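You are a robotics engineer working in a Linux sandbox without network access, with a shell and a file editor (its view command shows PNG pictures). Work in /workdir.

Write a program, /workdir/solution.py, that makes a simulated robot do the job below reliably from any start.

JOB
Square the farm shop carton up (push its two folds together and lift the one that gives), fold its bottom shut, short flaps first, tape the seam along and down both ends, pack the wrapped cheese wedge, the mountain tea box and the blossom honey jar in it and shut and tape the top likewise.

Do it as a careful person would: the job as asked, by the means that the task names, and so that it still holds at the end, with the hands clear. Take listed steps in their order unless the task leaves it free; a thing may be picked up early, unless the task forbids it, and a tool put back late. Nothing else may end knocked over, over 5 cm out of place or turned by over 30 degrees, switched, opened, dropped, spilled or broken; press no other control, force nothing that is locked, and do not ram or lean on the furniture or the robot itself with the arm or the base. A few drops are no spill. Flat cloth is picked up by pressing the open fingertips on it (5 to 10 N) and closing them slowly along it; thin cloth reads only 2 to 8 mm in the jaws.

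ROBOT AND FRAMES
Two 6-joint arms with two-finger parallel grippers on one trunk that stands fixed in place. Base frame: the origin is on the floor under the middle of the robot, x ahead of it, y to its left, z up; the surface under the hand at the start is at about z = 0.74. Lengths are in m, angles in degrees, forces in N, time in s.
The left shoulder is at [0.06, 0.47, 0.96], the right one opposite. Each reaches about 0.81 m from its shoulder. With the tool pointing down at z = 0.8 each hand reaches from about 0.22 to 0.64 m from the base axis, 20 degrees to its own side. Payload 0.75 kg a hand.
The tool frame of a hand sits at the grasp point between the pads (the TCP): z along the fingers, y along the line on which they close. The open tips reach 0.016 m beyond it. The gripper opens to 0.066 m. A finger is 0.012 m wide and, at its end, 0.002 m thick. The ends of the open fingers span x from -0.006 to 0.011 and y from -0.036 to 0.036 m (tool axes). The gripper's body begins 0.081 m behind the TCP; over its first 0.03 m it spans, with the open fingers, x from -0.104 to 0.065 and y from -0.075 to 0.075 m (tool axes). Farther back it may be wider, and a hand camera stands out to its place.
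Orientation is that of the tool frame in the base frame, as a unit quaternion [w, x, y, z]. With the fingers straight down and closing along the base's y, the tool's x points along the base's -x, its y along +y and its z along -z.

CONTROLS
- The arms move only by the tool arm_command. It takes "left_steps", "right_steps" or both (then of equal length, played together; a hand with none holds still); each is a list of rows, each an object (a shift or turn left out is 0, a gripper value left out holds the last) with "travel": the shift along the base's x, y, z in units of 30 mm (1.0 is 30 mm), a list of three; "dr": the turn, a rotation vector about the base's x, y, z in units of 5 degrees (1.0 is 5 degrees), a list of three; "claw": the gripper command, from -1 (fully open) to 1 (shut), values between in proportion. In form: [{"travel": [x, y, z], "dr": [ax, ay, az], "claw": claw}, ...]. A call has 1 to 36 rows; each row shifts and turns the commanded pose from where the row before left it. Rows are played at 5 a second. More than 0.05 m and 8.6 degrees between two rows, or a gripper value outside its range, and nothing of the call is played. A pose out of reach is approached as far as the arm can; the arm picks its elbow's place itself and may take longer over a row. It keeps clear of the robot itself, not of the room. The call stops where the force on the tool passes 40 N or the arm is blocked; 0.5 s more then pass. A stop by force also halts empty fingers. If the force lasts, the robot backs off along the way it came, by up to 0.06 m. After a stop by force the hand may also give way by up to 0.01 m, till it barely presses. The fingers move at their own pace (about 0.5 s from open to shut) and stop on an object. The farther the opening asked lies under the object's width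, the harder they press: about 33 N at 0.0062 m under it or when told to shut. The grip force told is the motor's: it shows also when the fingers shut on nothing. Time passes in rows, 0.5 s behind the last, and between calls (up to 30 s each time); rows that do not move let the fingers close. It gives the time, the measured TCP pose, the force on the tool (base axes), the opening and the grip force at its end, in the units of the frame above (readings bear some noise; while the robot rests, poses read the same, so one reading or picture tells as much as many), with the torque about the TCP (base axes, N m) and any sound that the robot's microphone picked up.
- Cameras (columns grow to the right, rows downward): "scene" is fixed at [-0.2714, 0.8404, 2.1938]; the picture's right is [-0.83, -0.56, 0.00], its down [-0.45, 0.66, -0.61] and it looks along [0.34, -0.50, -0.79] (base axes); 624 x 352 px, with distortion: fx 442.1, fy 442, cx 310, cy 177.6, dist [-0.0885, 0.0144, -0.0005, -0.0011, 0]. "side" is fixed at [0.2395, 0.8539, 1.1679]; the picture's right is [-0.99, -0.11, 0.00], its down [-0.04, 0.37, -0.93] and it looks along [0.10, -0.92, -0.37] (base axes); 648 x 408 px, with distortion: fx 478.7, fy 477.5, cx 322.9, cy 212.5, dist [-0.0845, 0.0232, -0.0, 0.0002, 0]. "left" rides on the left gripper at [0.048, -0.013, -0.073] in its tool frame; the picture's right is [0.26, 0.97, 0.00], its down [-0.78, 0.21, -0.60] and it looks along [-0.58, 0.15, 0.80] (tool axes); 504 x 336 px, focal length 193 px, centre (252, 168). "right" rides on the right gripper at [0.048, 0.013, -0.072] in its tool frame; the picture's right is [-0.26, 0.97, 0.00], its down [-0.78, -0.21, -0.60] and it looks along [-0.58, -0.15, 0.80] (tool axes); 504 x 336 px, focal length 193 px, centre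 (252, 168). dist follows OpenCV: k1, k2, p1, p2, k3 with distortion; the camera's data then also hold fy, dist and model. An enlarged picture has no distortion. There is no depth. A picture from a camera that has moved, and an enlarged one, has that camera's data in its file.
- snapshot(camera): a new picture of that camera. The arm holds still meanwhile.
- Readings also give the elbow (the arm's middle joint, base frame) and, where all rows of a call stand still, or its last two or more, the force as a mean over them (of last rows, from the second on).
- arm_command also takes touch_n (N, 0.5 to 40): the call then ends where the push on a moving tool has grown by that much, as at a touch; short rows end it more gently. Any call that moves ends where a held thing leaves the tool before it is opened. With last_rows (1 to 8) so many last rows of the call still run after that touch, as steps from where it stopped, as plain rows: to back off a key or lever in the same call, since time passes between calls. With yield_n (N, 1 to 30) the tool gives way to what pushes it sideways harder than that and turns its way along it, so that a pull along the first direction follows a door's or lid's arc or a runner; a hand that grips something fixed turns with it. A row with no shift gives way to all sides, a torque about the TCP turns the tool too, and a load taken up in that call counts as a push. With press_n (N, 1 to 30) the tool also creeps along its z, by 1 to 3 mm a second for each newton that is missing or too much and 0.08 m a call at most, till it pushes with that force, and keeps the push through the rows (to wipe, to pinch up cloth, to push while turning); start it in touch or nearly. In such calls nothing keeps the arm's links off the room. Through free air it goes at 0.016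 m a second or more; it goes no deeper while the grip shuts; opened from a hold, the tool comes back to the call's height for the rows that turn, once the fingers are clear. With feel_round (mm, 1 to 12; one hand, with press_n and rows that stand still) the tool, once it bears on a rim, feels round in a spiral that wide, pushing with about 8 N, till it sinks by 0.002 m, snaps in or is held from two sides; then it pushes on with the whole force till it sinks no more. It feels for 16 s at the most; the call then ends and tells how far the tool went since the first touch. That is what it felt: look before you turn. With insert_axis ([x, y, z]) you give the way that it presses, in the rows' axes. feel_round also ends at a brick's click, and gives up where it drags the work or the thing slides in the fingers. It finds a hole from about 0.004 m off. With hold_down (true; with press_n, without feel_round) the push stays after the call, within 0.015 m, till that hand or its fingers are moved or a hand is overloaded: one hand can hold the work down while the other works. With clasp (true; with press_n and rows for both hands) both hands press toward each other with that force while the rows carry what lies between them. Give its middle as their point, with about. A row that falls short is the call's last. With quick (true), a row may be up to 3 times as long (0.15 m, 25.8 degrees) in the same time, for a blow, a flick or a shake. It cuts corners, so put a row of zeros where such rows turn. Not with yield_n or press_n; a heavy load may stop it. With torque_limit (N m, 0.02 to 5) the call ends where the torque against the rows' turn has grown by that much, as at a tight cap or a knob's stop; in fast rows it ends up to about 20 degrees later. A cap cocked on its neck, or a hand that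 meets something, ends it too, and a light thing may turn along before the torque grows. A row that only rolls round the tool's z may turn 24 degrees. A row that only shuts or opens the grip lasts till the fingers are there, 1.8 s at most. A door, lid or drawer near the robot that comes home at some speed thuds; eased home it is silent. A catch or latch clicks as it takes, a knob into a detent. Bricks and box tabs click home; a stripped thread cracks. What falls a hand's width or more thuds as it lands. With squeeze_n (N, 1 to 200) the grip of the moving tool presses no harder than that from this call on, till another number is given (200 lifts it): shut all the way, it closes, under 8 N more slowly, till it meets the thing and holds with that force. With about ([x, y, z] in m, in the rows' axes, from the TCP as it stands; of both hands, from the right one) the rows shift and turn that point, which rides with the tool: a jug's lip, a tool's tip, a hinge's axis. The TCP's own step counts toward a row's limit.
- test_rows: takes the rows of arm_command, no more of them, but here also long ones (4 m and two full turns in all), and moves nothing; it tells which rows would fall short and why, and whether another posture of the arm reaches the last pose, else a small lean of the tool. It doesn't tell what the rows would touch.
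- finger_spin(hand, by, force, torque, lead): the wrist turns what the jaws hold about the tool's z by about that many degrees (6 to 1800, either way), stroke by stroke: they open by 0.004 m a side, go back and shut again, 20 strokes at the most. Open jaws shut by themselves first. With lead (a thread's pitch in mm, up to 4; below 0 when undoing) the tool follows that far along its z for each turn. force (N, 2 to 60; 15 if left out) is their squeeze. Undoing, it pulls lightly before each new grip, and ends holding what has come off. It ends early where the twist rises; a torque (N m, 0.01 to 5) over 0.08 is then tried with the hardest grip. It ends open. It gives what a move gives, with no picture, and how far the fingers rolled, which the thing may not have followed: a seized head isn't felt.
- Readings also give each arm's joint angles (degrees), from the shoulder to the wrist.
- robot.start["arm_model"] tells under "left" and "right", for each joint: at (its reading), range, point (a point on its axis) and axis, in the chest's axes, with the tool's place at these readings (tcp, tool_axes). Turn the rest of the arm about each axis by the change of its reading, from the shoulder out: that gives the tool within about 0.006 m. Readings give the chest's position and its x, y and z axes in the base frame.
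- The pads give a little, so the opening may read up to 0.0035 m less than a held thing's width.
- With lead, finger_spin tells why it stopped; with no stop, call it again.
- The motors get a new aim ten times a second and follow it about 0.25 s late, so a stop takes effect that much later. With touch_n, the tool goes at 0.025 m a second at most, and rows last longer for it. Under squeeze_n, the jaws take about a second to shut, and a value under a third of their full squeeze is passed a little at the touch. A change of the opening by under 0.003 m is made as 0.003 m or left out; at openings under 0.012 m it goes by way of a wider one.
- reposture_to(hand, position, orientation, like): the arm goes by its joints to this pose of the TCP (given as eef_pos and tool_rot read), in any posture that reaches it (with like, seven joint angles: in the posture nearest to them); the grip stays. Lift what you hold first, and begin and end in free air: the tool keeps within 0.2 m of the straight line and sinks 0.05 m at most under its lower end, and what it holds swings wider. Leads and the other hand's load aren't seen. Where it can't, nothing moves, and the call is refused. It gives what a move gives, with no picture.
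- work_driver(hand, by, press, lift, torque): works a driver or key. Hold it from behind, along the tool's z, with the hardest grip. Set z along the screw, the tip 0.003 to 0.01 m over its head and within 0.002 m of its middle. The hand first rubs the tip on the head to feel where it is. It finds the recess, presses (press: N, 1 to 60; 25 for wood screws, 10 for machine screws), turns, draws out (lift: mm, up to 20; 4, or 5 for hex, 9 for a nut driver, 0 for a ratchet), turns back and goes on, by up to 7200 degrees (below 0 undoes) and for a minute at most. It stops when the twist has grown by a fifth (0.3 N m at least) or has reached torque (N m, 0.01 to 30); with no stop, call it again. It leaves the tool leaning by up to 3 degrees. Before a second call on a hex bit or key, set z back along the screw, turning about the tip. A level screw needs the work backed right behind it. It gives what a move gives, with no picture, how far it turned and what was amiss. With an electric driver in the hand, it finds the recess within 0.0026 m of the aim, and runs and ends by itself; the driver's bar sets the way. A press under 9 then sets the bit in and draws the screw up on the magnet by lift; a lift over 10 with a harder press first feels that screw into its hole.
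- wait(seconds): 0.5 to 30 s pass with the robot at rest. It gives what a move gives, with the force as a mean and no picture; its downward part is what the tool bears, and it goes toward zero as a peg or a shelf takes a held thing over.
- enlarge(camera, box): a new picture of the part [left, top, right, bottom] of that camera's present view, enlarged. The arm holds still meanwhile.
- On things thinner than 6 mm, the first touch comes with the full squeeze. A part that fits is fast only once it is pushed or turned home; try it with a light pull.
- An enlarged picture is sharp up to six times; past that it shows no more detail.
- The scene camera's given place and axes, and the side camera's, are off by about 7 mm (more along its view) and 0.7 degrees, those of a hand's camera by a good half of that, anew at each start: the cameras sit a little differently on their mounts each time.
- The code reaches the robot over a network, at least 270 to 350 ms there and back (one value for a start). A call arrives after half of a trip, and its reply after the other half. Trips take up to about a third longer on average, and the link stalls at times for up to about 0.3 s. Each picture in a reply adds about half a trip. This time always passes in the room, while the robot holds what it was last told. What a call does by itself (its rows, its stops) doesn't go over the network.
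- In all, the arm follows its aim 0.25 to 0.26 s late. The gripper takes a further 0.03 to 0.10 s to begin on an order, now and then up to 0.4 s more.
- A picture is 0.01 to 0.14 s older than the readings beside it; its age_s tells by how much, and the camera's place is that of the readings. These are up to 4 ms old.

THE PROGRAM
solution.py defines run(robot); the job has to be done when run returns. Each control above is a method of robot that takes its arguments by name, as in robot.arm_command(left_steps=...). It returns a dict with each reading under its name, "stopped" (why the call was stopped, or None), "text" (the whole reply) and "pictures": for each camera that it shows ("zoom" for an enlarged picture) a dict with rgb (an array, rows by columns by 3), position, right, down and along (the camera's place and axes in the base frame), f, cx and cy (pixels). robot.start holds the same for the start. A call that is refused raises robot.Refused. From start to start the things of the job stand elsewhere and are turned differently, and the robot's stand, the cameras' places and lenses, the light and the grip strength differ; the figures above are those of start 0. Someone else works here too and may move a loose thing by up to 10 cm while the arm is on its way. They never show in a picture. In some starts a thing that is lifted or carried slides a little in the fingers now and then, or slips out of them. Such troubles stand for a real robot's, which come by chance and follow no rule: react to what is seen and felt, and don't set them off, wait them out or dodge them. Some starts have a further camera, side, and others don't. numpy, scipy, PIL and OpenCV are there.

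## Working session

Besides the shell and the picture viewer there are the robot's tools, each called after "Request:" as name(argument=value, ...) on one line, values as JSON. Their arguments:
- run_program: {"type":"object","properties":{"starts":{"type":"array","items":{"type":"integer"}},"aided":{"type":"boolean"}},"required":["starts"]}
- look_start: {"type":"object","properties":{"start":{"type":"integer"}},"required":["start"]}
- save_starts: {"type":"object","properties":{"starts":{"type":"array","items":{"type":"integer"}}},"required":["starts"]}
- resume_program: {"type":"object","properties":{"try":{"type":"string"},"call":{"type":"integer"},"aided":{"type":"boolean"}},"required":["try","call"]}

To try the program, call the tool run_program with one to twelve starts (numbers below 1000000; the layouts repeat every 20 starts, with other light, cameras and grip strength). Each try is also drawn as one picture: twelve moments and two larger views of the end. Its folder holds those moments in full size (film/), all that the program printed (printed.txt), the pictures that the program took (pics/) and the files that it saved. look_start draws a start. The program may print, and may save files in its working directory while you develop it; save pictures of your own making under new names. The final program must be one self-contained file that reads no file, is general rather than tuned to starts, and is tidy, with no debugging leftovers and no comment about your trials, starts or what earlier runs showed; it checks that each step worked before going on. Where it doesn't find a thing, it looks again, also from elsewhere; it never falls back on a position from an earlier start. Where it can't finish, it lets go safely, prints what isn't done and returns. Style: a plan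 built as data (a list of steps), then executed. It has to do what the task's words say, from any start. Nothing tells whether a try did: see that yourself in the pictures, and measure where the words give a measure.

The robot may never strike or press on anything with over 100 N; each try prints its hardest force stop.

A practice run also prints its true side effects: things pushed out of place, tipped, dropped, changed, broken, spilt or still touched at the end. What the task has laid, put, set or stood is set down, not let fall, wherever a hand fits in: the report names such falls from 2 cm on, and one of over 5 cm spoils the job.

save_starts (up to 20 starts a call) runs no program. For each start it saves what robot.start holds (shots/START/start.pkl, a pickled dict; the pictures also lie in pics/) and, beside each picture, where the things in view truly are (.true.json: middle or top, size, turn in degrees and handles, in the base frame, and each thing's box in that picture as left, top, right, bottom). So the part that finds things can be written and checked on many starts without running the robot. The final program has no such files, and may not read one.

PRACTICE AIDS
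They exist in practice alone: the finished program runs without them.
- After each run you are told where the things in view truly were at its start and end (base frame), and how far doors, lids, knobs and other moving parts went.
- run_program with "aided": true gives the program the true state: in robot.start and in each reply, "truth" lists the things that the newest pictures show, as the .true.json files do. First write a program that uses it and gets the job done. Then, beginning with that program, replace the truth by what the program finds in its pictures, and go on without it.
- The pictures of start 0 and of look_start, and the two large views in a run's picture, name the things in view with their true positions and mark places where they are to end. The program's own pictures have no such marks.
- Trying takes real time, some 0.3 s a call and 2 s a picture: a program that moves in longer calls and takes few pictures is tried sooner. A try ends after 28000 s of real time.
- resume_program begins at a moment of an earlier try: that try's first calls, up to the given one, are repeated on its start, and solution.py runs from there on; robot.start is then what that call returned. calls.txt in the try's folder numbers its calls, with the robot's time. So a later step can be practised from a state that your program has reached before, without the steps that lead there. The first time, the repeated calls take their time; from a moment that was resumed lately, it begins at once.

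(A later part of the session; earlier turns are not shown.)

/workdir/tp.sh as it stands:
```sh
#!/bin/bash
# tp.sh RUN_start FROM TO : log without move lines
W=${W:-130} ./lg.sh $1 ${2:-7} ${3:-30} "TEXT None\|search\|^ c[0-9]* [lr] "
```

```bash
cd /workdir; cat src/d3_carton.py
```

```text
# ---------------------------------------------------------------------------------------------
# Steps: squaring the carton and turning it
# ---------------------------------------------------------------------------------------------

END, FLANK = 0.113, 0.078               # from the squared carton's middle to its walls' outer faces


def centre_carton(job):
    """Slides the flat carton between the arms with the fingertips on its top."""
    rig = job.rig

    def pins(place, lift):
        return {side: table_frame(place) @ tips_at((0.02, along, 0.011 + lift),
                                                   rz(-place[2]) @ leaning(-55 * SIDES[side], 18, -20 * SIDES[side]),
                                                   opening=0) for side, along in holds.items()}

    job.places.pop(FLAT_CARTON, None)
    depth = 0.002
    for _ in range(7):
        place = job.lying[:3]
        if norm((place - SQUARING_PLACE)[:2]) < 0.012 and abs(place[2]) < 4 or job.lying[3] > 15:
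            return
        holds = {"left": 0.12, "right": -0.1}
        if not reachable("left", pins(place, 0)["left"], pins(place, 0.05)["left"]):
            holds = {"right": 0.12}
        rig.travel({**PARK, **pins(place, 0.05)}, above=CARRYING)
        rig.move(pins(place, 0.012), rest=2)
        path = [place + (SQUARING_PLACE - place) * (min(2 * share, 1), share, share) for share in np.linspace(0, 1, 7)]
        pressed = [{side: pose.but(push=Z * -4) for side, pose in pins(stop, -depth).items()} for stop in path]
        if not rig.move(*pressed, step=0.008, rest=2, free=0, must=False):
            depth -= 0.006
        rig.move({side: rig[side].aim.but(push=np.zeros(3)) + Z * 0.05 for side in holds}, step=0.015, free=0)
        measure_lying(job)
        if norm(job.lying[:2] - place[:2]) < 0.006:
            depth += 0.003
    raise Failed("the flat carton could not be brought between the arms")


def square_carton(job):
    """Pushes the folds together and lifts the right one, which gives. The walls are bent well past
    square, since they spring back."""
    rig = job.rig

    def stop(out, height, lean=24):
        return frame @ tips_at((0, LENGTH + out, height), leaning(-90, lean, 90), vec(0.008, 0, 0.016), opening=WIDE)

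    def lifter(y, height):
        return frame @ tips_at((0, y, height), leaning(90, 12, 0), vec(0.0025, -WIDE / 2, 0.016), opening=WIDE)

    def arc(angle, out=0.0):
        lead = np.interp(angle, (10, 30, 60, 90, 104), (0.028, 0.008, 0.004, -0.003, -0.006))
        drop = np.interp(angle, (10, 45, 104), (0, 0.012, 0.006))
        return lifter(lead - (WIDTH + out) * cos(angle), 0.003 - drop + (WIDTH + out) * sin(angle))

    def presser(angle, lift, press=4, opening=0.03):
        """The fingertips on the upper wall, since the rear one would wedge in the closing fold."""
        lean = np.interp(angle, (106, 130), (-6, 10))
        point = (0, WIDE - opening / 2 - WIDTH * cos(angle),
                 2 * BOARD + WIDTH * sin(angle) + abs(sin(lean)) * opening / 2 + lift)
        return {"right": frame @ tips_at(point, leaning(90, lean, 0), opening=opening, push=Z * -press)}

    def both(angle):
        return {"left": stop(0.006, np.interp(angle, (20, 60), (0.0005, 0.007)), np.interp(angle, (20, 80), (24, 38))),
                "right": arc(angle)}

    for attempt in range(4):
        corner = job.lying[3]
        frame = table_frame(job.lying) @ Pose(Y * (WIDTH * cos(corner) - LENGTH) / 2, np.eye(3))
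        if corner < 15:
            rig.travel({"left": stop(0.006, 0.06), "right": lifter(-WIDTH - 0.015, 0.06)}, above=CARRYING)
            rig.move({"left": stop(0.006, 0.02), "right": lifter(-WIDTH - 0.01, 0.02)}, rest=2)
            rig.move({"left": stop(0.006, 0.01), "right": lifter(-WIDTH - 0.01, 0.008)}, step=0.005, rest=2)
            rig.move({"left": stop(0.006, 0.0005), "right": lifter(-WIDTH - 0.01, -0.003)}, step=0.004, rest=2, free=0)
            push, low = 0.04 + 0.005 * attempt, min(rig["right"].lag[2] + 0.002 - 0.001 * attempt, 0.008)
            rig.move({"right": lifter(-WIDTH - 0.01, low)}, {"right": lifter(push - WIDTH, low)}, step=0.006, rest=1,
                     free=0)
            rig.move({"right": lifter(push - WIDTH, 0.03)}, step=0.005, rest=1, free=0)
            corner = 10
        else:
            rig.travel({"left": stop(0.05, 0.1), "right": arc(corner, 0.04) + frame.R @ Y * -0.02}, above=0.95)
            rig.move({"left": stop(0.015, 0.008), "right": arc(corner) + frame.R @ Y * -0.02}, step=0.015, rest=2)
            frame = table_frame(SQUARING_PLACE + Y * (WIDTH - LENGTH) / 2)
            rig.move({"left": stop(0.006, 0.008), "right": arc(corner) + Y * -0.01}, step=0.008, free=0)
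        rig.move(*(both(angle) for angle in np.r_[corner + 10:100:10, 104]), step=0.01, free=0)
        rig.move(*(presser(104, -0.004, opening=opening) for opening in np.linspace(WIDE, 0.03, 7)), swing=3, free=0)
        rig.move({"left": stop(0.02, 0.015, 38), **presser(106, -0.004)}, {"left": stop(0.14, 0.08)}, free=0)
        rig.move(*(presser(angle, -0.004) for angle in (115, 125, 137)), step=0.008, rest=8, free=0)
        rig.move(*(presser(angle, lift, 0) for angle, lift in ((125, 0.002), (110, 0.006), (95, 0.015), (90, 0.05))),
                 step=0.008, free=0)
        measure_lying(job)
        if job.lying[3] > 80:
            return
    raise Failed("the carton would not open out")


def clasp(middle, yaw, half, roll, offset, tilt=0, twists=(0, 0), force=0):
    """Both hands' poses with their open fingertips on two opposite walls, half apart from the
    middle and rolled about the line between them. Twisted against each other about that line,
    the hands do not let the carton swivel on one fingertip of each."""
    frame = Pose(middle, rz(yaw) @ ry(-roll))
    spot = TIP - X * 0.0055 * np.clip(tilt / 6, -1, 1)
    return {side: frame @ tips_at(offset + s * half * Y, ry(twist) @ np.array([Z, -s * X, -s * Y]).T @ ry(tilt), spot,
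                                  opening=WIDE, push=rz(yaw) @ Y * -s * force)
            for (side, s), twist in zip(SIDES.items(), twists)}


def stand_bottom_up(job):
    """Clasps the lying carton by its short walls and stands it on its top flaps."""
    if job.carton:
        measure_carton(job)
        return
    rig, middle, yaw = job.rig, lying_frame(*job.lying).p, job.lying[2]
    goal, tight = vec(0.39, -0.05, BOTTOM_UP), END - 0.009

    def hands(middle, yaw, half, roll):
        return clasp(middle, yaw, half, roll, vec(0.016, 0, 0.02))

    rig.travel(hands(middle + Z * 0.07, yaw, END + 0.06, 90), above=0.88)
    rig.move(hands(middle, yaw, END + 0.05, 90), hands(middle, yaw, END + 0.012, 90), rest=2)
    rig.move(hands(middle, yaw, END + 0.005, 90), step=0.005, rest=1)
    rig.move(hands(middle, yaw, tight, 90), step=0.004, rest=2, free=0)
    rig.move(hands(middle + Z * 0.03, yaw, tight, 90),
             *(hands(goal + Z * 0.0435, 0, tight, roll) for roll in range(90, -1, -10)), step=0.015, swing=6, free=0)
    rig.move(hands(goal, 0, tight, 0), hands(goal, 0, END + 0.01, 0), step=0.005, rest=1, free=0)
    rig.move(hands(goal + Z * 0.03, 0, END + 0.07, 0), step=0.015)
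    job.carton = Pose(goal, rz(90))
    measure_carton(job)


def turn_to_work_place(job):
    """Pinches the near long flap and turns the carton till its seam points away from the robot."""
    rig = job.rig
    pinch = Pose(vec(0, FLANK - BOARD / 2, LONG_HINGE + 0.02), rz(180) @ DOWN, 0.04)
    start = np.r_[job.carton.p[:2], 120 + wrap(heading(job.carton.R[:, 0]) - 120, 180)]
    goal = WORK_PLACE + Z * (WORK_YAW + 180)
    path = [table_frame(start + (goal - start) * share) @ (pinch + Z * (BOTTOM_UP - TABLE))
            for share in np.linspace(0, 1, 9)]
    rig.travel({"right": path[0] + Z * 0.09}, above=ALOFT)
    rig.move({"right": path[0]}, step=0.02, rest=2)
    if rig.grip("right", 0, 15) > 0.008:
        raise Failed("the carton's flap is not between the fingers")
    rig.move(*({"right": pose.but(opening=None)} for pose in path[1:]), swing=5, rest=2, free=0)
    rig.grip("right", 0.03)
    rig.move({"right": raised("right", path[-1].but(opening=None), ALOFT)}, step=0.02)
    job.carton = Pose(WORK_PLACE + Z * BOTTOM_UP, rz(WORK_YAW))
    measure_carton(job, (0, 95, 0, 95))


def place_carton(job):
    """If the standing carton has strayed from the work place, slides it back by its long walls."""
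    def hands(share, gap, lift=0.0, force=0):
        middle = start.p + (WORK_PLACE - start.p) * (share, share, 0) + Z * lift
        return clasp(middle, yaw + (WORK_YAW - yaw) * share, FLANK + gap, 180, Z * 0.005, 40, (0, 33), force)

    rig = job.rig
    for _ in range(3):
        start, yaw = job.carton, heading(job.carton.R[:, 0])
        if norm((start.p - WORK_PLACE)[:2]) < 0.028 and abs(yaw - WORK_YAW) < 7:
            return
        rig.travel(hands(0, 0.075, 0.06), above=start.p[2] + 0.14)
        rig.move(hands(0, 0.04), hands(0, 0.01), step=0.02, rest=2)
        rig.move(*(hands(share, -0.003, force=8) for share in np.linspace(0, 1, 6)), hands(1, 0.012),
                 step=0.006, swing=3, free=0)
        rig.move(hands(1, 0.04), hands(1, 0.075, 0.06), step=0.02)
        job.carton = Pose(WORK_PLACE + Z * start.p[2], rz(WORK_YAW))
        measure_carton(job)
    raise Failed("the carton could not be brought back to the work place")


def turning_frame(x, y, yaw, roll):
    """The carton's frame as it rests on its top flaps, on an end or on its bottom."""
    return Pose(vec(x, y, np.interp(roll, (0, 90, 180), (BOTTOM_UP, TABLE + END, UPRIGHT))), rz(yaw) @ ry(-roll))


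def measure_turning(job):
    """The half-taped carton's place, and by how much it has been turned over: as far as intended,
    or half way."""
    guesses = [np.r_[job.carton.p[:2], heading(job.carton.R[:, 0]), roll]
               for roll in (0 if job.carton.p[2] > UPRIGHT else 180, 90)]
    *place, roll = fit_carton(watch(job.rig), lambda values: carton_parts(turning_frame(*values), 90, [90] * 4),
                              guesses, (0.03, 0.03, 10, 0.1))
    return *place, round(roll)


def turn_over(job, x, y, yaw, start):
    """Clasps the carton by its long walls, about its centre of mass, and turns it onto its bottom."""
    rig, middle = job.rig, turning_frame(x, y, yaw, start).p
    air, goal = vec(0.37, -0.05, 0.935), WORK_PLACE + Z * (UPRIGHT + 0.002)

    def hands(middle, yaw, gap, roll, tilt, force=0):
        return clasp(middle, yaw, FLANK + gap, roll, Z * -0.011, tilt, (-12, 33), force)

    def held(middle, yaw, roll, tilt):
        return hands(middle, yaw, -0.001, roll, tilt, 9)

    tilt = -16 * cos(start)
    rig.travel(hands(middle + Z * 0.06, yaw, 0.05, start, tilt * 1.25), above=0.9)
    rig.move(hands(middle, yaw, 0.03, start, tilt), hands(middle, yaw, 0.01, start, tilt), rest=2)
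    rig.move(hands(middle, yaw, 0.004, start, tilt), step=0.005, rest=1)
    rig.move(held(middle, yaw, start, tilt), step=0.001, rest=2, free=0)
    rig.move(held(middle + Z * 0.03, yaw, start, tilt * 0.7), *(held(air, 0, roll, 0) for roll in range(start, 181, 10)),
             held(goal + Z * 0.06, WORK_YAW, 180, 18), held(goal + Z * 0.02, WORK_YAW, 180, 18),
             step=0.015, swing=5, free=0)
    job.carton, job.flaps = Pose(WORK_PLACE + Z * UPRIGHT, rz(WORK_YAW)), (0, 0, 0, 0)
    rig.move(held(goal, WORK_YAW, 180, 18), hands(goal, WORK_YAW, 0.012, 180, 18), step=0.004, free=0)
    rig.move(hands(goal + Z * 0.03, WORK_YAW, 0.042, 180, 20), hands(goal + Z * 0.16, WORK_YAW, 0.052, 160, 10),
             step=0.02)


def turn_upright(job):
    for _ in range(4):
        x, y, yaw, roll = measure_turning(job)
        if roll == 180:
            job.carton = Pose(vec(x, y, UPRIGHT), rz(yaw))
            return
        turn_over(job, x, y, yaw, roll)
    raise Failed("the carton would not turn over")
```

```bash
cd /workdir; cat src/b_arms.py; cat src/e_plan.py
```

```text
# ---------------------------------------------------------------------------------------------
# Moving the arms
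# ---------------------------------------------------------------------------------------------

JOINT_PLAY = vec(0.16, 0.56, 0.48, 0.19, 0.24, 0.18)    # degrees by which a joint trails its order
JOINT_SAG = vec(0, 0.09, 0.07, 0.5, 0.4, 1.0)           # degrees per N m of the arm's own weight
JOINT_GIVE = vec(0.45, 0.2, 0.2, 0.6, 0.55, 0.8)        # degrees per N m of a load or a push
ROWS_PER_CALL = 36

# An arm's errors: its joints' offsets, its base's tilt and shift, its camera's turn and shift.
OFFSETS, BASE_TILT, BASE_SHIFT = slice(0, 6), slice(6, 8), slice(8, 11)
CAMERA_TURN, CAMERA_SHIFT = slice(11, 14), slice(14, 17)
ERROR_SPREAD = np.r_[2, 0.5, 0.5, 3, 3, 3, [0.25] * 2, [0.003] * 3, [0.35] * 3, [0.003] * 3]


def true_pose(side, joints, errors):
    tool, tilt = forward(side, joints + errors[OFFSETS]), turn([*errors[BASE_TILT], 0])
    return Pose(SHOULDER[side] + errors[BASE_SHIFT] + tilt @ (tool.p - SHOULDER[side]), tilt @ tool.R)


def true_joints(side, pose, errors):
    back = turn([*errors[BASE_TILT], 0]).T
    return inverse(side, Pose(SHOULDER[side] + back @ (pose.p - SHOULDER[side] - errors[BASE_SHIFT]),
                              back @ pose.R))


def joint_torques(side, q, forces):
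    """The torque on each joint from (point, force, number of joints that carry it) entries."""
    _, points, axes = chain(side, q)
    torques = np.zeros(6)
    for point, force, carried_by in forces:
        torques[:carried_by] += (axes * np.cross(point - points, force)).sum(1)[:carried_by]
    return torques


def own_weight(side, q):
    pose, (shoulder, _, elbow, wrist, _, _), _ = chain(side, q)
    masses = [(0.3 * shoulder + 0.7 * elbow, 0.8, 2), (0.65 * elbow + 0.35 * wrist, 0.32, 3),
              (0.2 * elbow + 0.8 * wrist, 0.41, 4), (pose.place([0, 0, -0.16]), 0.12, 5),
              (pose.place([-0.02, 0, -0.09]), 0.6, 6)]
    return joint_torques(side, q, [(at, -9.81 * mass * Z, n) for at, mass, n in masses])


class Arm:
    """One arm: turns true poses into orders, allowing for its joints' offsets, play and give."""

    def __init__(self, side, start):
        self.side = side
        self.errors = np.zeros_like(ERROR_SPREAD)
        self.load = (0.0, TIP)          # mass in the hand, and where it acts
        self.contact = TIP              # where pushes act
        self.take_reading(start)
        self.restart()
        self.order = forward(side, self.joints - JOINT_SAG * own_weight(side, self.joints))
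        self.camera = mounting(self, start["pictures"][side])

    def take_reading(self, reply):
        side = self.side
        w, x, y, z = reply[side + "_tool_rot"]
        self.read = Pose(vec(*reply[side + "_eef_pos"]), Rotation.from_quat([x, y, z, w]).as_matrix())
        self.joints = np.delete(vec(*reply[side + "_joint angles"]), 2) * JOINT_SIGN[side]
        self.opening = reply[side + "_grip_width"]

    def restart(self):
        """After a stop the robot takes the pose that it has reached as its order."""
        self.order, self.aim = self.read, self.pose
        self.drag, self.trim = np.zeros(6), np.zeros(6)

    @property
    def pose(self):
        return true_pose(self.side, self.joints, self.errors)

    @property
    def lag(self):
        """How far the tool is from where it was sent."""
        return self.pose.p - self.aim.p

    def correct(self, share):
        error = np.r_[self.lag, turn_of(self.pose.R @ self.aim.R.T)]
        if norm(error[:3]) < 0.04:
            self.trim -= share * error

    def row_to(self, target):
        """The row that takes the tool to a nearby true pose."""
        side = self.side
        before, q = true_joints(side, self.aim, self.errors), true_joints(side, target, self.errors)
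        if q is None:
            raise Failed(f"a pose is out of the {side} arm's reach")
        if before is not None:
            self.drag = np.clip(self.drag + wrap(q - before) / 0.3, -1, 1)
        mass, middle = self.load
        effort = joint_torques(side, q, [(target.place(self.contact), target.push, 6),
                                         (target.place(middle), 9.81 * mass * Z, 6)])
        wanted = forward(side, q - self.errors[OFFSETS] + JOINT_PLAY * self.drag
                         - JOINT_SAG * own_weight(side, q) + JOINT_GIVE * effort)
        shift = wanted.p + self.trim[:3] - self.order.p
        spin = turn_of(turn(self.trim[3:]) @ wanted.R @ self.order.R.T)
        shift *= min(1, 0.049 / (norm(shift) + 1e-9))
        spin *= min(1, 8.5 / (norm(spin) + 1e-9))
        self.order, self.aim = Pose(self.order.p + shift, turn(spin) @ self.order.R), target
        row = {"travel": (shift / 0.03).tolist(), "dr": (spin / 5).tolist()}
        if target.opening is not None:
            row["claw"] = claw(target.opening)
        return row


def mounting(arm, picture):
    """The pose of a hand's camera in its tool frame."""
    tool = forward(arm.side, arm.joints)
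    axes = Rotation.from_matrix(np.array([picture[key] for key in ("right", "down", "along")]).T)
    return Pose(tool.R.T @ (picture["position"] - tool.p), tool.R.T @ axes.as_matrix())


def claw(opening):
    return float(np.clip(1 - 2 * opening / WIDE, -1, 1))


def between(a, b, share):
    return Pose(a.p + (b.p - a.p) * share, turn(turn_of(b.R @ a.R.T) * share) @ a.R, b.opening,
                a.push + (b.push - a.push) * share)


class Rig:
    """Both arms and the robot's controls."""

    def __init__(self, robot):
        self.robot = robot
        self.arms = {side: Arm(side, robot.start) for side in SIDES}
        self.heard = ""

    def __getitem__(self, side):
        return self.arms[side]

    def send(self, control, **arguments):
        try:
            reply = getattr(self.robot, control)(**arguments)
        except self.robot.Refused as refusal:
            raise Failed(f"the robot refused a call: {refusal}")
        for arm in self.arms.values():
            arm.take_reading(reply)
        self.heard += reply["text"].partition("heard")[2].partition("\n")[0]
        return reply

    def move(self, *ways, step=0.03, swing=7, rest=0, free=0.5, must=True):
        """Moves in straight lines through waypoints, each a dict of poses by side.

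        step and swing limit each row, and rest adds rows that stand still. free is the share of
        the remaining error that later moves make up for: 0 where a hand touches something.
        Returns whether the move ran to its end; with must, a stop is a failure.
        """
        last = {side: self[side].aim for way in ways for side in way}
        rows = []
        for way in ways:
            count = max(1, *(int(np.ceil(max(norm(pose.p - last[side].p) / step,
                                             norm(turn_of(pose.R @ last[side].R.T)) / swing) - 1e-6))
                             for side, pose in way.items()))
            rows += [{side: between(last[side], way.get(side, last[side]), k / count) for side in last}
                     for k in range(1, count + 1)]
            last.update(way)
        if any(norm(drawn_in(side, pose).p - pose.p) > 0.03 for row in rows for side, pose in row.items()):
            raise Failed("a move leads out of the arms' reach")
        rows = [{side: drawn_in(side, pose) for side, pose in row.items()} for row in rows + [last] * rest]
        shortfalls = 0
        while rows:
            reply = self.send("arm_command", **{side + "_steps": [self[side].row_to(row[side])
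                                                                  for row in rows[:ROWS_PER_CALL]] for side in last})
            short = re.search(r"out of reach.*?row (\d+)", reply["text"])
            rows, shortfalls = rows[int(short[1]) if short else ROWS_PER_CALL:], shortfalls + bool(short)
            if short or reply["stopped"]:
                for side in last:
                    self[side].restart()
            astray = short and not rows and any(norm(self[side].pose.p - last[side].p) > 0.012 for side in last)
            if astray or shortfalls > 6 or reply["stopped"] and not short:
                if must:
                    raise Failed("an arm was stopped on its way")
                return False
        for side in last:
            self[side].correct(free)
        return True

    def travel(self, targets, above=0.0, free=0.5):
        """Swings by the joints to far poses, with the hands no lower than at either end of the way.

        Each hand first rises to the height `above`, and comes down from there at the end.
        """
        starts = {side: self[side].aim for side in targets}
        high = [{side: raised(side, pose, above) for side, pose in end.items()} for end in (starts, targets)]
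        ends = {side: [inverse(side, end[side]) for end in high] for side in targets}
        if any(q is None for pair in ends.values() for q in pair):
            raise Failed("a pose is out of the arms' reach")
        count = int(max(np.abs(b - a).max() for a, b in ends.values()) / 5) + 1
        ways = [{side: pose.but(opening=None, push=np.zeros(3)) for side, pose in high[0].items()}]
        for k in range(1, count + 1):
            ways.append({})
            for side, (a, b) in ends.items():
                pose = forward(side, a + (b - a) * k / count)
                floor = min(lowest(end[side]) for end in high)
                ways[-1][side] = raised(side, pose.but(opening=targets[side].opening), floor)
        ways += [{side: between(high[1][side], pose, k / 10) for side, pose in targets.items()}
                 for k in range(1, 10) if any(high[1][side].p[2] > pose.p[2] + 0.1 for side, pose in targets.items())]
        self.move(*ways, targets, step=0.03, swing=8, rest=2, free=free)

    def grip(self, side, opening, squeeze=200):
        """Sets the opening, waits for the fingers and returns the opening that they reached."""
        rows = [{"claw": claw(opening)}] + [{}] * (2 if opening else 6)
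        for _ in range(3):
            reply = self.send("arm_command", **{side + "_steps": rows}, squeeze_n=squeeze)
            if not reply["stopped"] and "out of reach" not in reply["text"]:
                break
            self[side].restart()
        return self[side].opening

    def wait(self, seconds):
        self.send("wait", seconds=seconds)

    def look(self, side):
        return View(self[side], self.robot.snapshot(camera=side)["pictures"][side])




# ---------------------------------------------------------------------------------------------
# The plan
# ---------------------------------------------------------------------------------------------

@dataclass
class Step:
    name: str
    action: callable
    back: int = 0               # after a failure, the work is taken up so many steps earlier


def shutting(end, fold_long_flaps):
    return [Step("have the carton at the work place", place_carton),
            Step(f"fold the {end}'s long flaps", fold_long_flaps, back=1),
            Step("take the tape gun", take_gun, back=2),
            Step(f"tape the {end}'s far end", tape_far_end, back=3),
            Step(f"tape the {end}'s seam and near end", tape_near_end, back=4),
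            Step("put the tape gun back", return_gun, back=-1),
            Step("check the tape gun's place", check_gun),
            Step(f"check the {end}'s tape", check_tape, back=7)]


PLAN = [
    Step("find the flat carton and calibrate the arms", calibrate_arms),
    Step("set the goods aside", make_room),
    Step("slide the flat carton between the arms", centre_carton),
    Step("square the carton up", square_carton, back=1),
    Step("stand it bottom up", stand_bottom_up),
    Step("fold the bottom's short flaps", fold_bottom_short_flaps),
    Step("turn the seam toward the robot", turn_to_work_place),
    *shutting("bottom", fold_both_long_flaps),
    Step("turn the carton upright", turn_upright),
    Step("spread the top's long flaps", spread_long_flaps),
    Step("pack the cheese wedge", partial(pack, thing=CHEESE, along=0.062, roll=20)),
    Step("pack the tea box", partial(pack, thing=TEA, along=-0.062, roll=-20)),
    Step("pack the honey jar", partial(pack, thing=JAR, along=0, roll=0)),
    Step("fold the top's short flaps", fold_top_short_flaps),
    *shutting("top", fold_top_long_flaps)]
TRIES = 3                       # of any one step


def make_safe(job):
    """Lifts the hands clear, and puts back what one of them still holds."""
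    rig, held = job.rig, job.held
    if held and rig[held.side].opening < held.thing.grip_width / 2:
        let_go(job)
    for side, arm in rig.arms.items():
        if not (job.held and held.side == side):
            rig.grip(side, max(arm.opening, 0.02))
    drawn = {side: arm.aim.but(opening=None, push=np.zeros(3)).back(0.03) for side, arm in rig.arms.items()}
    rig.move(drawn, {side: raised(side, pose + Z * 0.08, 0.96) for side, pose in drawn.items()}, step=0.012, free=0)
    if job.held:
        rig.travel({side: PARK[side] for side in SIDES if side != held.side}, above=ALOFT)
        if held.thing is GUN:
            return_gun(job)
        else:
            set_down(job, held.taken_from)
    rig.travel(PARK, above=ALOFT)


def run(robot):
    job, number, failures = Job(robot), 0, [0] * len(PLAN)
    while number < len(PLAN):
        step = PLAN[number]
        try:
            step.action(job)
            number += 1
            continue
        except Failed as failure:
            print(f"Could not {step.name}: {failure}.")
        failures[number] += 1
        for _ in range(TRIES):
            try:
                make_safe(job)
                look_again(job)
                break
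            except Failed as failure:
                print(f"Could not clear the hands and look again: {failure}.")
        if job.held or failures[number] == TRIES:
            print("Not done: " + "; ".join(step.name for step in PLAN[number:]) + ".")
            return
        number -= step.back
    print("The carton is packed and taped.")
```

```bash
cd /workdir; cat src/d5_tape.py
```

```text
# ---------------------------------------------------------------------------------------------
# Steps: the tape gun
# ---------------------------------------------------------------------------------------------

DROOP = 42                      # the gun's head sinks by this much, till its tail bears on the hand
USUAL_SEAT = vec(0.003, 0, 0.005, -4, 1, 0)     # its shift in the fingers, and its turn about its own axes
FLEX = 7                        # degrees by which it gives in the fingers, per N m
NOSE = 0.196                    # from the grip to where the head rests on the table
SKID = 0.014                    # the head slides forward as the handle is laid down
HEAD_WEIGHT = 3                 # as if it hung at the roller
WALL = END + ROLLER_RADIUS      # where the roller touches an end wall
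FLAP_TOP = LONG_HINGE + BOARD / 2
FACINGS = (-90, 0, 90)          # of the near wall, the top and the far wall; on these the gun has:
TWIST = (0, -5, -10)            # a roll about its handle in the fingers
LEAN = (19, 16, 0)              # a lean onto the roller's right end
TOE_IN = (-8, 2, 6)             # a turn about their normal
LANE = (0.015, 0.014, 0.008)    # an aim to the left of the seam, since pressing and rolling send it right
SHOVE = 0.009                   # by so much as soon as it is pressed
LIFTED = 2 * ROLLER_RADIUS      # at this height it has no lean, lest it slide off its tail
WALL_RIPS = 3                   # so often the roll is heard along an end wall
SHIFTS = vec(0.011, -0.011, 0.022, -0.022)                  # across the seam, where the tape won't stick
SWUNG_OUT = Pose(vec(0.37, -0.45, 1.1), rz(199) @ DOWN)     # between these the gun is swung round
SWUNG_IN = Pose(SWUNG_OUT.p, rz(90) @ DOWN)


def take_gun(job):
    """Lifts the gun's handle in a light grip while its head stays down, and then grips it hard."""
    rig, arm = job.rig, job.rig["right"]
    rig.travel({"right": PARK["right"]}, above=ALOFT)
    find(job, GUN)
    for _ in range(5):
        fitting = (grip for grip in grips(GUN, (0, -10)) if can_hold(job, "right", GUN, job.places[GUN], grip))
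        job.gun_grip = next(fitting, None)
        if job.gun_grip is None:
            raise Failed("the tape gun is out of the right hand's reach")
        if pick_up(job, "right", GUN, job.gun_grip, 10, 0.9):
            break
    else:
        raise Failed("the tape gun could not be picked up")
    if job.gun_home is None or job.gun_left is not None and norm((job.held.taken_from - job.gun_left)[:2]) > 0.02:
        job.gun_home = job.held.taken_from
    job.gun_left = None
    arm.load = (0.15, np.zeros(3))
    rig.move(*({"right": pose} for pose in gun_lift(job, job.held.taken_from)[1:]), step=0.012, rest=2, free=0)
    rig.grip("right", 0)
    arm.load = (0.25, vec(0.04, 0, 0.05))
    rig.travel({"right": SWUNG_OUT}, above=0.97, free=0)
    job.gun_seat = USUAL_SEAT


def gun_in_hand(seat):
    pose = Pose(seat[:3] + X * 0.01, ry(-DROOP)) @ grips(GUN, [0])[0].inverted
    return Pose(np.zeros(3), turn(pose.R @ seat[3:6])) @ pose


def measure_gun(job):
    """Renews the gun's seat in the hand, and the carton's place across the seam. The left camera
    sees the roll and the carton. The right one sees the handle, but from so near that it only
    tells its direction."""
    def gun(seat):
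        return [(colour, (right.tool @ gun_in_hand(seat)).place(corners)) for colour, corners in HELD_GUN]

    def carton(values):
        return job.carton @ Pose(values[:3], rz(values[3]))

    left, right = (job.rig.look(side) for side in SIDES)
    left.known[:] = right.known[:] = True
    right.maps["tape"], right.weight = 0 * right.value, 0.3
    cameras = left.camera(), right.camera()
    seats = [USUAL_SEAT] + [job.gun_seat + (0, 0, 0, 0, 0, pitch) for pitch in (0, -7, 7)]
    fits = [fit_outline([left, right], gun, np.r_[seat, 0, 0, 0], (0.008, 0.0015, 0.004, 6, 4, 6, *[0.003] * 3),
                        (30, 15, 7, 3), lambda values: (cameras[0], cameras[1] + values[6:])) for seat in seats]
    fit = max(fits, key=lambda fit: fit.matched @ (1, right.weight))
    if fit.matched[1] < 15:
        raise Failed("the tape gun is not in the hand as it should be")
    job.gun_seat = fit.values[:6]
    job.rig["right"].contact = gun_in_hand(job.gun_seat).place(ROLLER)
    fit = fit_outline([left], lambda values: carton_parts(carton(values), 90, [90] * 4, 90), np.zeros(4),
                      (0.005, 0.008, 0.002, 2))
    if fit.support > 0.5:
        job.carton = carton(fit.values * (0, 1, 0, 1))


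def gun_lift(job, place):
    """The hand's way up from the gun lying at a place, leaving the gun's head where it is."""
    pose = table_frame(place) @ job.gun_grip.but(opening=None)
    return [pose + NOSE * (pose.R[:, 0] * (1 - cos(angle)) + Z * sin(angle)) for angle in np.linspace(0, DROOP + 10, 5)]


def return_gun(job):
    rig = job.rig
    rest, *lower, top = gun_lift(job, job.gun_home - rz(job.gun_home[2]) @ X * SKID)
    for pose in (SWUNG_IN, SWUNG_OUT)[norm(turn_of(rig["right"].aim.R @ rest.R.T)) < 60:]:
        rig.travel({"right": pose}, free=0)
    rig.travel({"right": top}, above=0.97, free=0)
    rig.move(*({"right": pose} for pose in lower[::-1]), step=0.015, free=0)
    rig["right"].load, rig["right"].contact = (0.0, TIP), TIP
    rig.move({"right": rest + Z * 0.0015}, step=0.008, rest=2, free=0)
    let_go(job)
    rig.move({"right": hover(rest)}, rest=1)


def check_gun(job):
    """Looks whether the gun lies where it was, and sets it right if it does not."""
    for _ in range(3):
        find(job, GUN)
        off = job.places[GUN] - job.gun_home
        if norm(off[:2]) < 0.03 and abs(wrap(off[2])) < 15:
            job.gun_left = job.places[GUN]
            return
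        take_gun(job)
        return_gun(job)
    raise Failed("the tape gun is not back in its place")


def facing_at(along, height):
    return np.sign(along) * np.interp(height, (0, ROLLER_RADIUS), (90, 0))


def gun_at(job, along, height, pitch, force=(0, 0, 0)):
    """The right hand's waypoint for the roller's middle at a place along the seam and a height over
    the flaps, the handle raised by pitch and the roller pressing with a force. Lean and toe-in keep
    the gun's tail against the hand; the lean is less where the wrist would straighten."""
    facing = facing_at(along, height)
    twist, most, toe_in, lane = (np.interp(facing, FACINGS, values) for values in (TWIST, LEAN, TOE_IN, LANE))
    most = np.interp(height, (ROLLER_RADIUS, LIFTED), (most, -3))
    in_hand = gun_in_hand(job.gun_seat * (1, 0, 1, 0, 1, 0) + (0, 0, 0, twist, 0, 0))
    ahead, _, normal = ry(facing).T
    middle, push = vec(along, lane, FLAP_TOP + height) + job.nudge + job.trim, job.carton.R @ force
    hands = []
    for lean in np.arange(min(most, 0), most + 0.5):
        roller = job.carton @ Pose(middle + normal * ROLLER_HALF * abs(sin(lean)),
                                   turn(-toe_in * normal) @ turn(lean * ahead) @ ry(pitch) @ rx(90))
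        hand = roller @ (in_hand.inverted + -ROLLER)
        flex = turn(FLEX * np.cross(roller.p - hand.p, push + Z * HEAD_WEIGHT))
        hand = Pose(hand.p, flex @ hand.R, push=push)
        joints = true_joints("right", hand, job.rig["right"].errors)
        if hands and joints is not None and joints[4] - job.rig["right"].errors[4] < 14:
            break
        hands.append(hand)
    return {"right": hands[-1]}


def roller_seen(job, hand):
    return (job.carton.inverted @ hand @ gun_in_hand(job.gun_seat)).place(ROLLER)


def trim_aim(job, station, gains):
    """Looks, and corrects the aim by how far the roller would miss a station if it were sent there."""
    measure_gun(job)
    arm, (along, height) = job.rig["right"], station[:2]
    goal = vec(along, np.interp(facing_at(along, height), FACINGS, LANE) - SHOVE, FLAP_TOP + height) + job.nudge
    miss = roller_seen(job, gun_at(job, *station)["right"] @ arm.aim.inverted @ arm.pose) - goal
    job.trim -= np.clip(miss, -0.025, 0.025) * gains
    return miss


def roll(job, *stations, step=0.004):
    """Moves the gun, and returns what the tape was heard to do: "rip" as it comes off the roll,
    "snap" as it parts."""
    job.rig.heard = ""
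    job.rig.move(*(gun_at(job, *station) for station in stations), step=step, swing=step * 500, rest=2, free=0)
    sounds = re.findall("rip|snap", job.rig.heard)
    job.stuck |= "rip" in sounds and len(stations[-1]) > 3
    return sounds


def gun_lag(job):
    return job.rig["right"].lag @ job.carton.R


def pressing(station, share):
    return *station[:3], station[3] * share


def lifted(station):
    along, height, pitch, force = station
    return along - 0.012 * np.sign(force[0]), height - 0.007 * np.sign(force[2]), pitch


def slipped_off(job, station):
    return gun_lag(job) @ station[3] > 0.012 * norm(station[3])


def set_roller(job, station, watched, onward=None):
    """Presses the roller on, and returns the sounds. Just past an edge, it feels its way onward or
    back till it neither slips off that edge nor tears the tape by leaving a gap. Where it is
    watched, it is then slid to where it should be, but lifted where its end may be in the seam."""
    gap, sounds, on_top = False, [], station[1] > 0
    for attempt in range(8):
        roll(job, lifted(station), step=0.008)
        if watched and on_top and attempt == 0:
            trim_aim(job, pressing(station, 0), X + Y)
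        news = roll(job, pressing(station, 0), step=0.008) + roll(job, station, step=0.008)
        slipped = slipped_off(job, station)
        sounds, gap = sounds + news, not slipped and ("snap" in news or gap and not news)
        if onward is not None and (slipped or gap):
            roll(job, lifted(station), step=0.008)
            job.nudge += 0.005 * onward * (1 if slipped else -1)
        elif not watched:
            return sounds
        elif trim_aim(job, station, 0.8 * (station[3] == 0))[1] < 0.009 or not on_top or attempt > 3:
            return sounds + roll(job, station)
    raise Failed("the roller would not stay on the carton")


def trials(job, shifts):
    """Yields the factor for the roller's force, for one try after another. Where the tape has
    stuck it tries again harder, and else it shifts the aim across the seam."""
    lane, untried, share = job.nudge[1], list(shifts), 1
    for attempt in range(10):
        job.stuck = False
        yield share
        if job.stuck and (attempt == 0 or job.nudge[1] != lane):
            lane, untried, share = job.nudge[1], list(shifts), 1.2
            continue
        untried = [shift for shift in untried if abs(lane + shift) < 0.035]
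        if not untried:
            break
        job.nudge[1], share = lane + untried.pop(0), 1.15
    raise Failed("the tape would not stick")


def tape_wall(job, stations, watched, onward=None):
    """Rolls up or down an end wall till enough tape has come off the roll in one piece, and returns
    the station where it has. If it only began too late, it begins again from farther back."""
    for share in trials(job, SHIFTS):
        for _ in range(3):
            sounds, heard = set_roller(job, pressing(stations[0], share), watched, onward)[-1:], 0
            for at, station in enumerate(stations[1:], 1):
                news = roll(job, pressing(station, share))
                sounds, heard = sounds + news, at if news else heard
                on_top = onward is not None and slipped_off(job, station)
                if on_top or at - heard > 5:
                    break
                if sounds[-WALL_RIPS:] == ["rip"] * WALL_RIPS:
                    return station
            roll(job, lifted(stations[0] if on_top else station), step=0.008)
            if not on_top and (not heard or at - heard > 4):
                break
            job.nudge[2] += 0.005 * np.sign(stations[0][1] - stations[1][1]) * (-1 if on_top else 1)


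def tape_seam(job, stations, watched, onward=None):
    """Rolls along the seam to the last station or the seam's end, and returns where the tape was
    last heard. Where it falls silent or tears, the roller goes back there for another try."""
    heard = 0
    for share in trials(job, -SHIFTS):
        first = max(heard - 1, 0)
        set_roller(job, pressing(stations[first], share), watched, None if first else onward)
        level, patience = -np.inf, 0.048
        for at, station in list(enumerate(stations))[first + 1:]:
            along, sounds = station[0], roll(job, pressing(station, share))
            if "snap" in sounds:
                break
            if sounds:
                heard, patience = at, 0.034
            level = max(level, gun_lag(job)[2]) if along < -0.085 else -np.inf
            silence, dropped = stations[heard][0] - along, gun_lag(job)[2] < level - 0.0035
            at_end = sounds and along + gun_lag(job)[0] < -0.086
            if (at_end or dropped or station is stations[-1]) and silence < 0.03:
                return stations[heard][0]
            if dropped or silence > patience:
                break
            if watched and at == first + 4:
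                trim_aim(job, pressing(station, share), 0.8 * Y)
        roll(job, lifted(station), step=0.008)


def cut_tape(job, last):
    """Tips the gun over its roller till the blade meets the wall and the tape is heard to snap."""
    roll(job, (-WALL, last[1] + 0.006, last[2], X * 2))
    job.nudge[2] = 0
    for height, pitch in itertools.product((-0.048, -0.038), (45, 51, 57, 63)):
        if roll(job, (-WALL, height, pitch, X * (3 if pitch < 50 else 4)))[-1:] == ["snap"]:
            return
    raise Failed("the tape was not cut")


def tape_far_end(job):
    """The handle stands steeply here, to clear the left hand."""
    rig, job.nudge, job.trim = job.rig, np.zeros(3), np.zeros(3)
    rig.travel({"right": SWUNG_IN}, free=0)
    rig.travel(gun_at(job, WALL + 0.015, LIFTED, 72), free=0)
    measure_gun(job)
    rig.move(gun_at(job, WALL + 0.015, -0.046, 76), step=0.012, rest=2)
    tape_wall(job, [(WALL, height, 76, X * -9) for height in np.arange(-0.046, -0.003, 0.006)], watched=True)
    measure_gun(job)
    job.carton += job.carton.R @ X * (roller_seen(job, rig["right"].pose)[0] - WALL)
    job.nudge[2] = job.trim[2] = 0
    roll(job, (WALL + 0.003, -0.012, 76))
    trim_aim(job, (WALL + 0.003, -0.012, 76), X)
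    roll(job, (WALL + 0.004, 0.004, 75), (END + 0.002, 0.02, 73))
    seam = [(along, ROLLER_RADIUS, 72, Z * -10) for along in np.arange(0.102, 0.015, -0.007)]
    job.taped_to = tape_seam(job, seam, watched=True, onward=-X) + job.nudge[0] + job.trim[0]


def tape_near_end(job):
    """The left hand makes way while the tape holds the flaps, and then steadies the carton from
    behind the gun."""
    rig = job.rig
    pitches = (15, 15) if job.carton.p[2] > UPRIGHT else (24, 39)       # to clear the platform

    def seam(first, last, spacing):
        return [(along, ROLLER_RADIUS, np.interp(along, (-0.11, 0.04), (35, 46)), Z * -10)
                for along in np.arange(first, last, -spacing)]

    left = rig["left"].aim.but(push=np.zeros(3))
    rig.move({"left": left.back(0.025)}, {"left": left + job.carton.R @ vec(-0.01, 0.15, 0.05)}, step=0.015, free=0)
    job.nudge[0] = job.trim[0] = 0
    roll(job, *((job.taped_to, LIFTED, pitch) for pitch in range(72, 45, -5)), step=0.008)
    job.taped_to = tape_seam(job, seam(job.taped_to + 0.008, -0.075, 0.007), watched=False)
    hold = tips_at(job.carton.place((0.01, 0.02, FLAP_TOP)), leaning(-124, 45, 170), TIP - Y * WIDE / 2, opening=WIDE)
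    rig.travel({"left": raised("left", hold + job.carton.R @ vec(0, 0.12, 0.07), 0)}, free=0)
    rig.move({"left": hold + job.carton.R @ vec(0, 0.02, 0.04)}, {"left": hold + Z * 0.01}, rest=2)
    rig.move({"left": hold.but(push=Z * -14)}, step=0.003, rest=2, free=0)
    last = tape_seam(job, seam(job.taped_to, -0.16, 0.004), watched=False)
    wall = [(-WALL, height, np.interp(height, (-0.06, -0.02), pitches[::-1]), X * 7)
            for height in np.arange(-0.018, -0.07, -0.006)]
    roll(job, (last, LIFTED, 35), (-WALL - 0.015, LIFTED, 35), step=0.008)
    rig.move({"left": hold.but(push=job.carton.R @ vec(-3, 0, -14))}, rest=1, free=0)
    cut_tape(job, tape_wall(job, wall, watched=False, onward=-Z))
    rig.move(gun_at(job, -WALL - 0.025, -0.03, 50), gun_at(job, -WALL - 0.03, 0.04, 50), step=0.01, free=0)
    rig.move({"left": hold.back(0.07)}, step=0.015, free=0)
    rig.travel({"left": PARK["left"]}, above=ALOFT)


def bare_spots(job, side, spots, normal):
    """How many of some spots on a face of the carton are seen to have no tape on them, looking
    just like the card on either side."""
    rig, middle = job.rig, job.carton.place(spots.mean(0))
    clear = job.carton.p[2] + FLAP_TOP + 0.04

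    def facing(pose):
        sight = pose.place(rig[side].camera.p) - middle
        return sight @ job.carton.R @ normal / norm(sight)

    poses = viewpoints(rig[side], middle, (0.22, 0.28), clear, (25, 35, 45), 0.1, 0.61)
    best = max(map(facing, poses), default=0)
    if best < 0.2:
        return 0
    rig.travel({side: nearest(side, [pose for pose in poses if facing(pose) > best - 0.08])}, above=clear)
    view = rig.look(side)
    rig.travel({side: PARK[side]}, above=clear)
    pixels = view.project(job.carton.place(spots + vec(0.011, -0.011, 0.045, -0.045)[:, None, None] * Y))
    tones = np.array([sample(view.saturation, pixels), np.log(sample(view.value, pixels) + 1)])
    in_sight = sample(view.past_fingers.astype(float), pixels).min(0) > 0.9
    return int((in_sight & (np.linalg.norm(tones[:, :2] - tones[:, 2:], axis=0).min(0) < 0.07)).sum())


def check_tape(job):
    measure_carton(job, (90, 90, 90, 90))
    job.rig.travel(PARK, above=ALOFT)
    down = FLAP_TOP - vec(0.015, 0.032, 0.05)
    faces = [("seam", "left", block(np.linspace(-0.1, 0.1, 12), [0], [FLAP_TOP]), Z),
             ("near end", "left", block([-END], [0], down), -X),
             ("far end", "right", block([END], [0], down), X)]
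    for name, side, spots, normal in faces:
        if bare_spots(job, side, spots, normal):
            raise Failed(f"the tape has a gap at the {name}")
```

```bash
cd /workdir; cat lg.sh st.sh tq.sh; ./st.sh 093 | head -60; W=170 ./lg.sh 093_start15 60 130 | head -90
```

```text
#!/bin/bash
# lg.sh RUN_start STEP_FROM [STEP_TO] [grep -v pattern]
f=$(ls -d runs/$1)/log.txt; awk -v a=$2 -v b=${3:-$2} '/^== /{k=$2} k>=a&&k<=b' $f | grep -v "${4:-^zzzz}" | grep -v '^  File\|^    [a-z]\|^Trace\|^ *[~^]' | sed 's/  */ /g; s/\[ /[/g; s/ \]/]/g; s/\b0\././g;' | cut -c1-${W:-200}
#!/bin/bash
for d in runs/$1_*; do echo "$(basename $d): $(grep '^==' $d/log.txt | tail -1)"; grep -h "FAILED\|Error\|TEXT [^N]\|thud" $d/log.txt | cut -c1-${W:-190}; done
#!/bin/bash
# tq.sh RUN_start : taping lines only
W=${W:-125} ./tp.sh $1 ${2:-10} ${3:-28} | grep "^== 1[01]\|^== 2[45]\|see c\|@\|FAIL\|bare\|TEXT" | sed 's/ t \(-\?[0-9]*\) \(-\?[0-9]*\) \(-\?[0-9]*\) e/ t\1,\2,\3 e/'
093_start1: == 28 check the top's tape (call 622)
   c133 TEXT stopped in row 22 (right hand): the arm was blocked (hand on something outside); the commanded pose is now the measured one {}
   FAILED c133 an arm was stopped on its way ['square_carton:1300', '_logged_move:2090', 'move:388']
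093_start13: == 3 square the carton up (call 184)
   c110 TEXT stopped in row 5 (right hand): the force on the tool passed its limit at 49 N (the readings are from after the stop); the commanded pose is now the measured one {}
   c149 TEXT stopped in row 22 (right hand): the arm was blocked (hand on something outside); the commanded pose is now the measured one {}
   FAILED c149 an arm was stopped on its way ['square_carton:1300', '_logged_move:2090', 'move:388']
   c170 TEXT stopped in row 23 (right hand): the arm was blocked (hand on something outside); the commanded pose is now the measured one {}
   FAILED c170 an arm was stopped on its way ['square_carton:1300', '_logged_move:2090', 'move:388']
   c191 TEXT stopped in row 23 (right hand): the arm was blocked (hand on something outside); the commanded pose is now the measured one {}
   FAILED c191 an arm was stopped on its way ['square_carton:1300', '_logged_move:2090', 'move:388']
093_start15: == 3 square the carton up (call 160)
   c125 TEXT stopped in row 24 (right hand): the arm was blocked (hand on something outside); the commanded pose is now the measured one {}
   FAILED c125 an arm was stopped on its way ['square_carton:1300', '_logged_move:2090', 'move:388']
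   c146 TEXT stopped in row 24 (right hand): the arm was blocked (hand on something outside); the commanded pose is now the measured one {}
   FAILED c146 an arm was stopped on its way ['square_carton:1300', '_logged_move:2090', 'move:388']
   c167 TEXT stopped in row 22 (right hand): the arm was blocked (hand on something outside); the commanded pose is now the measured one {}
   FAILED c167 an arm was stopped on its way ['square_carton:1300', '_logged_move:2090', 'move:388']
093_start16: == 28 check the top's tape (call 601)
093_start17: == 28 check the top's tape (call 609)
093_start23: == 7 have the carton at the work place (call 538)
   FAILED c287 the roller would not stay on the carton ['tape_far_end:1916', 'tape_seam:1871', 'set_roller:1825']
   FAILED c475 the tape has a gap at the seam ['check_tape:1981']
   FAILED c503 the carton could not be brought back to the work place ['place_carton:1383']
   FAILED c531 the carton could not be brought back to the work place ['place_carton:1383']
   FAILED c559 the carton could not be brought back to the work place ['place_carton:1383']
```

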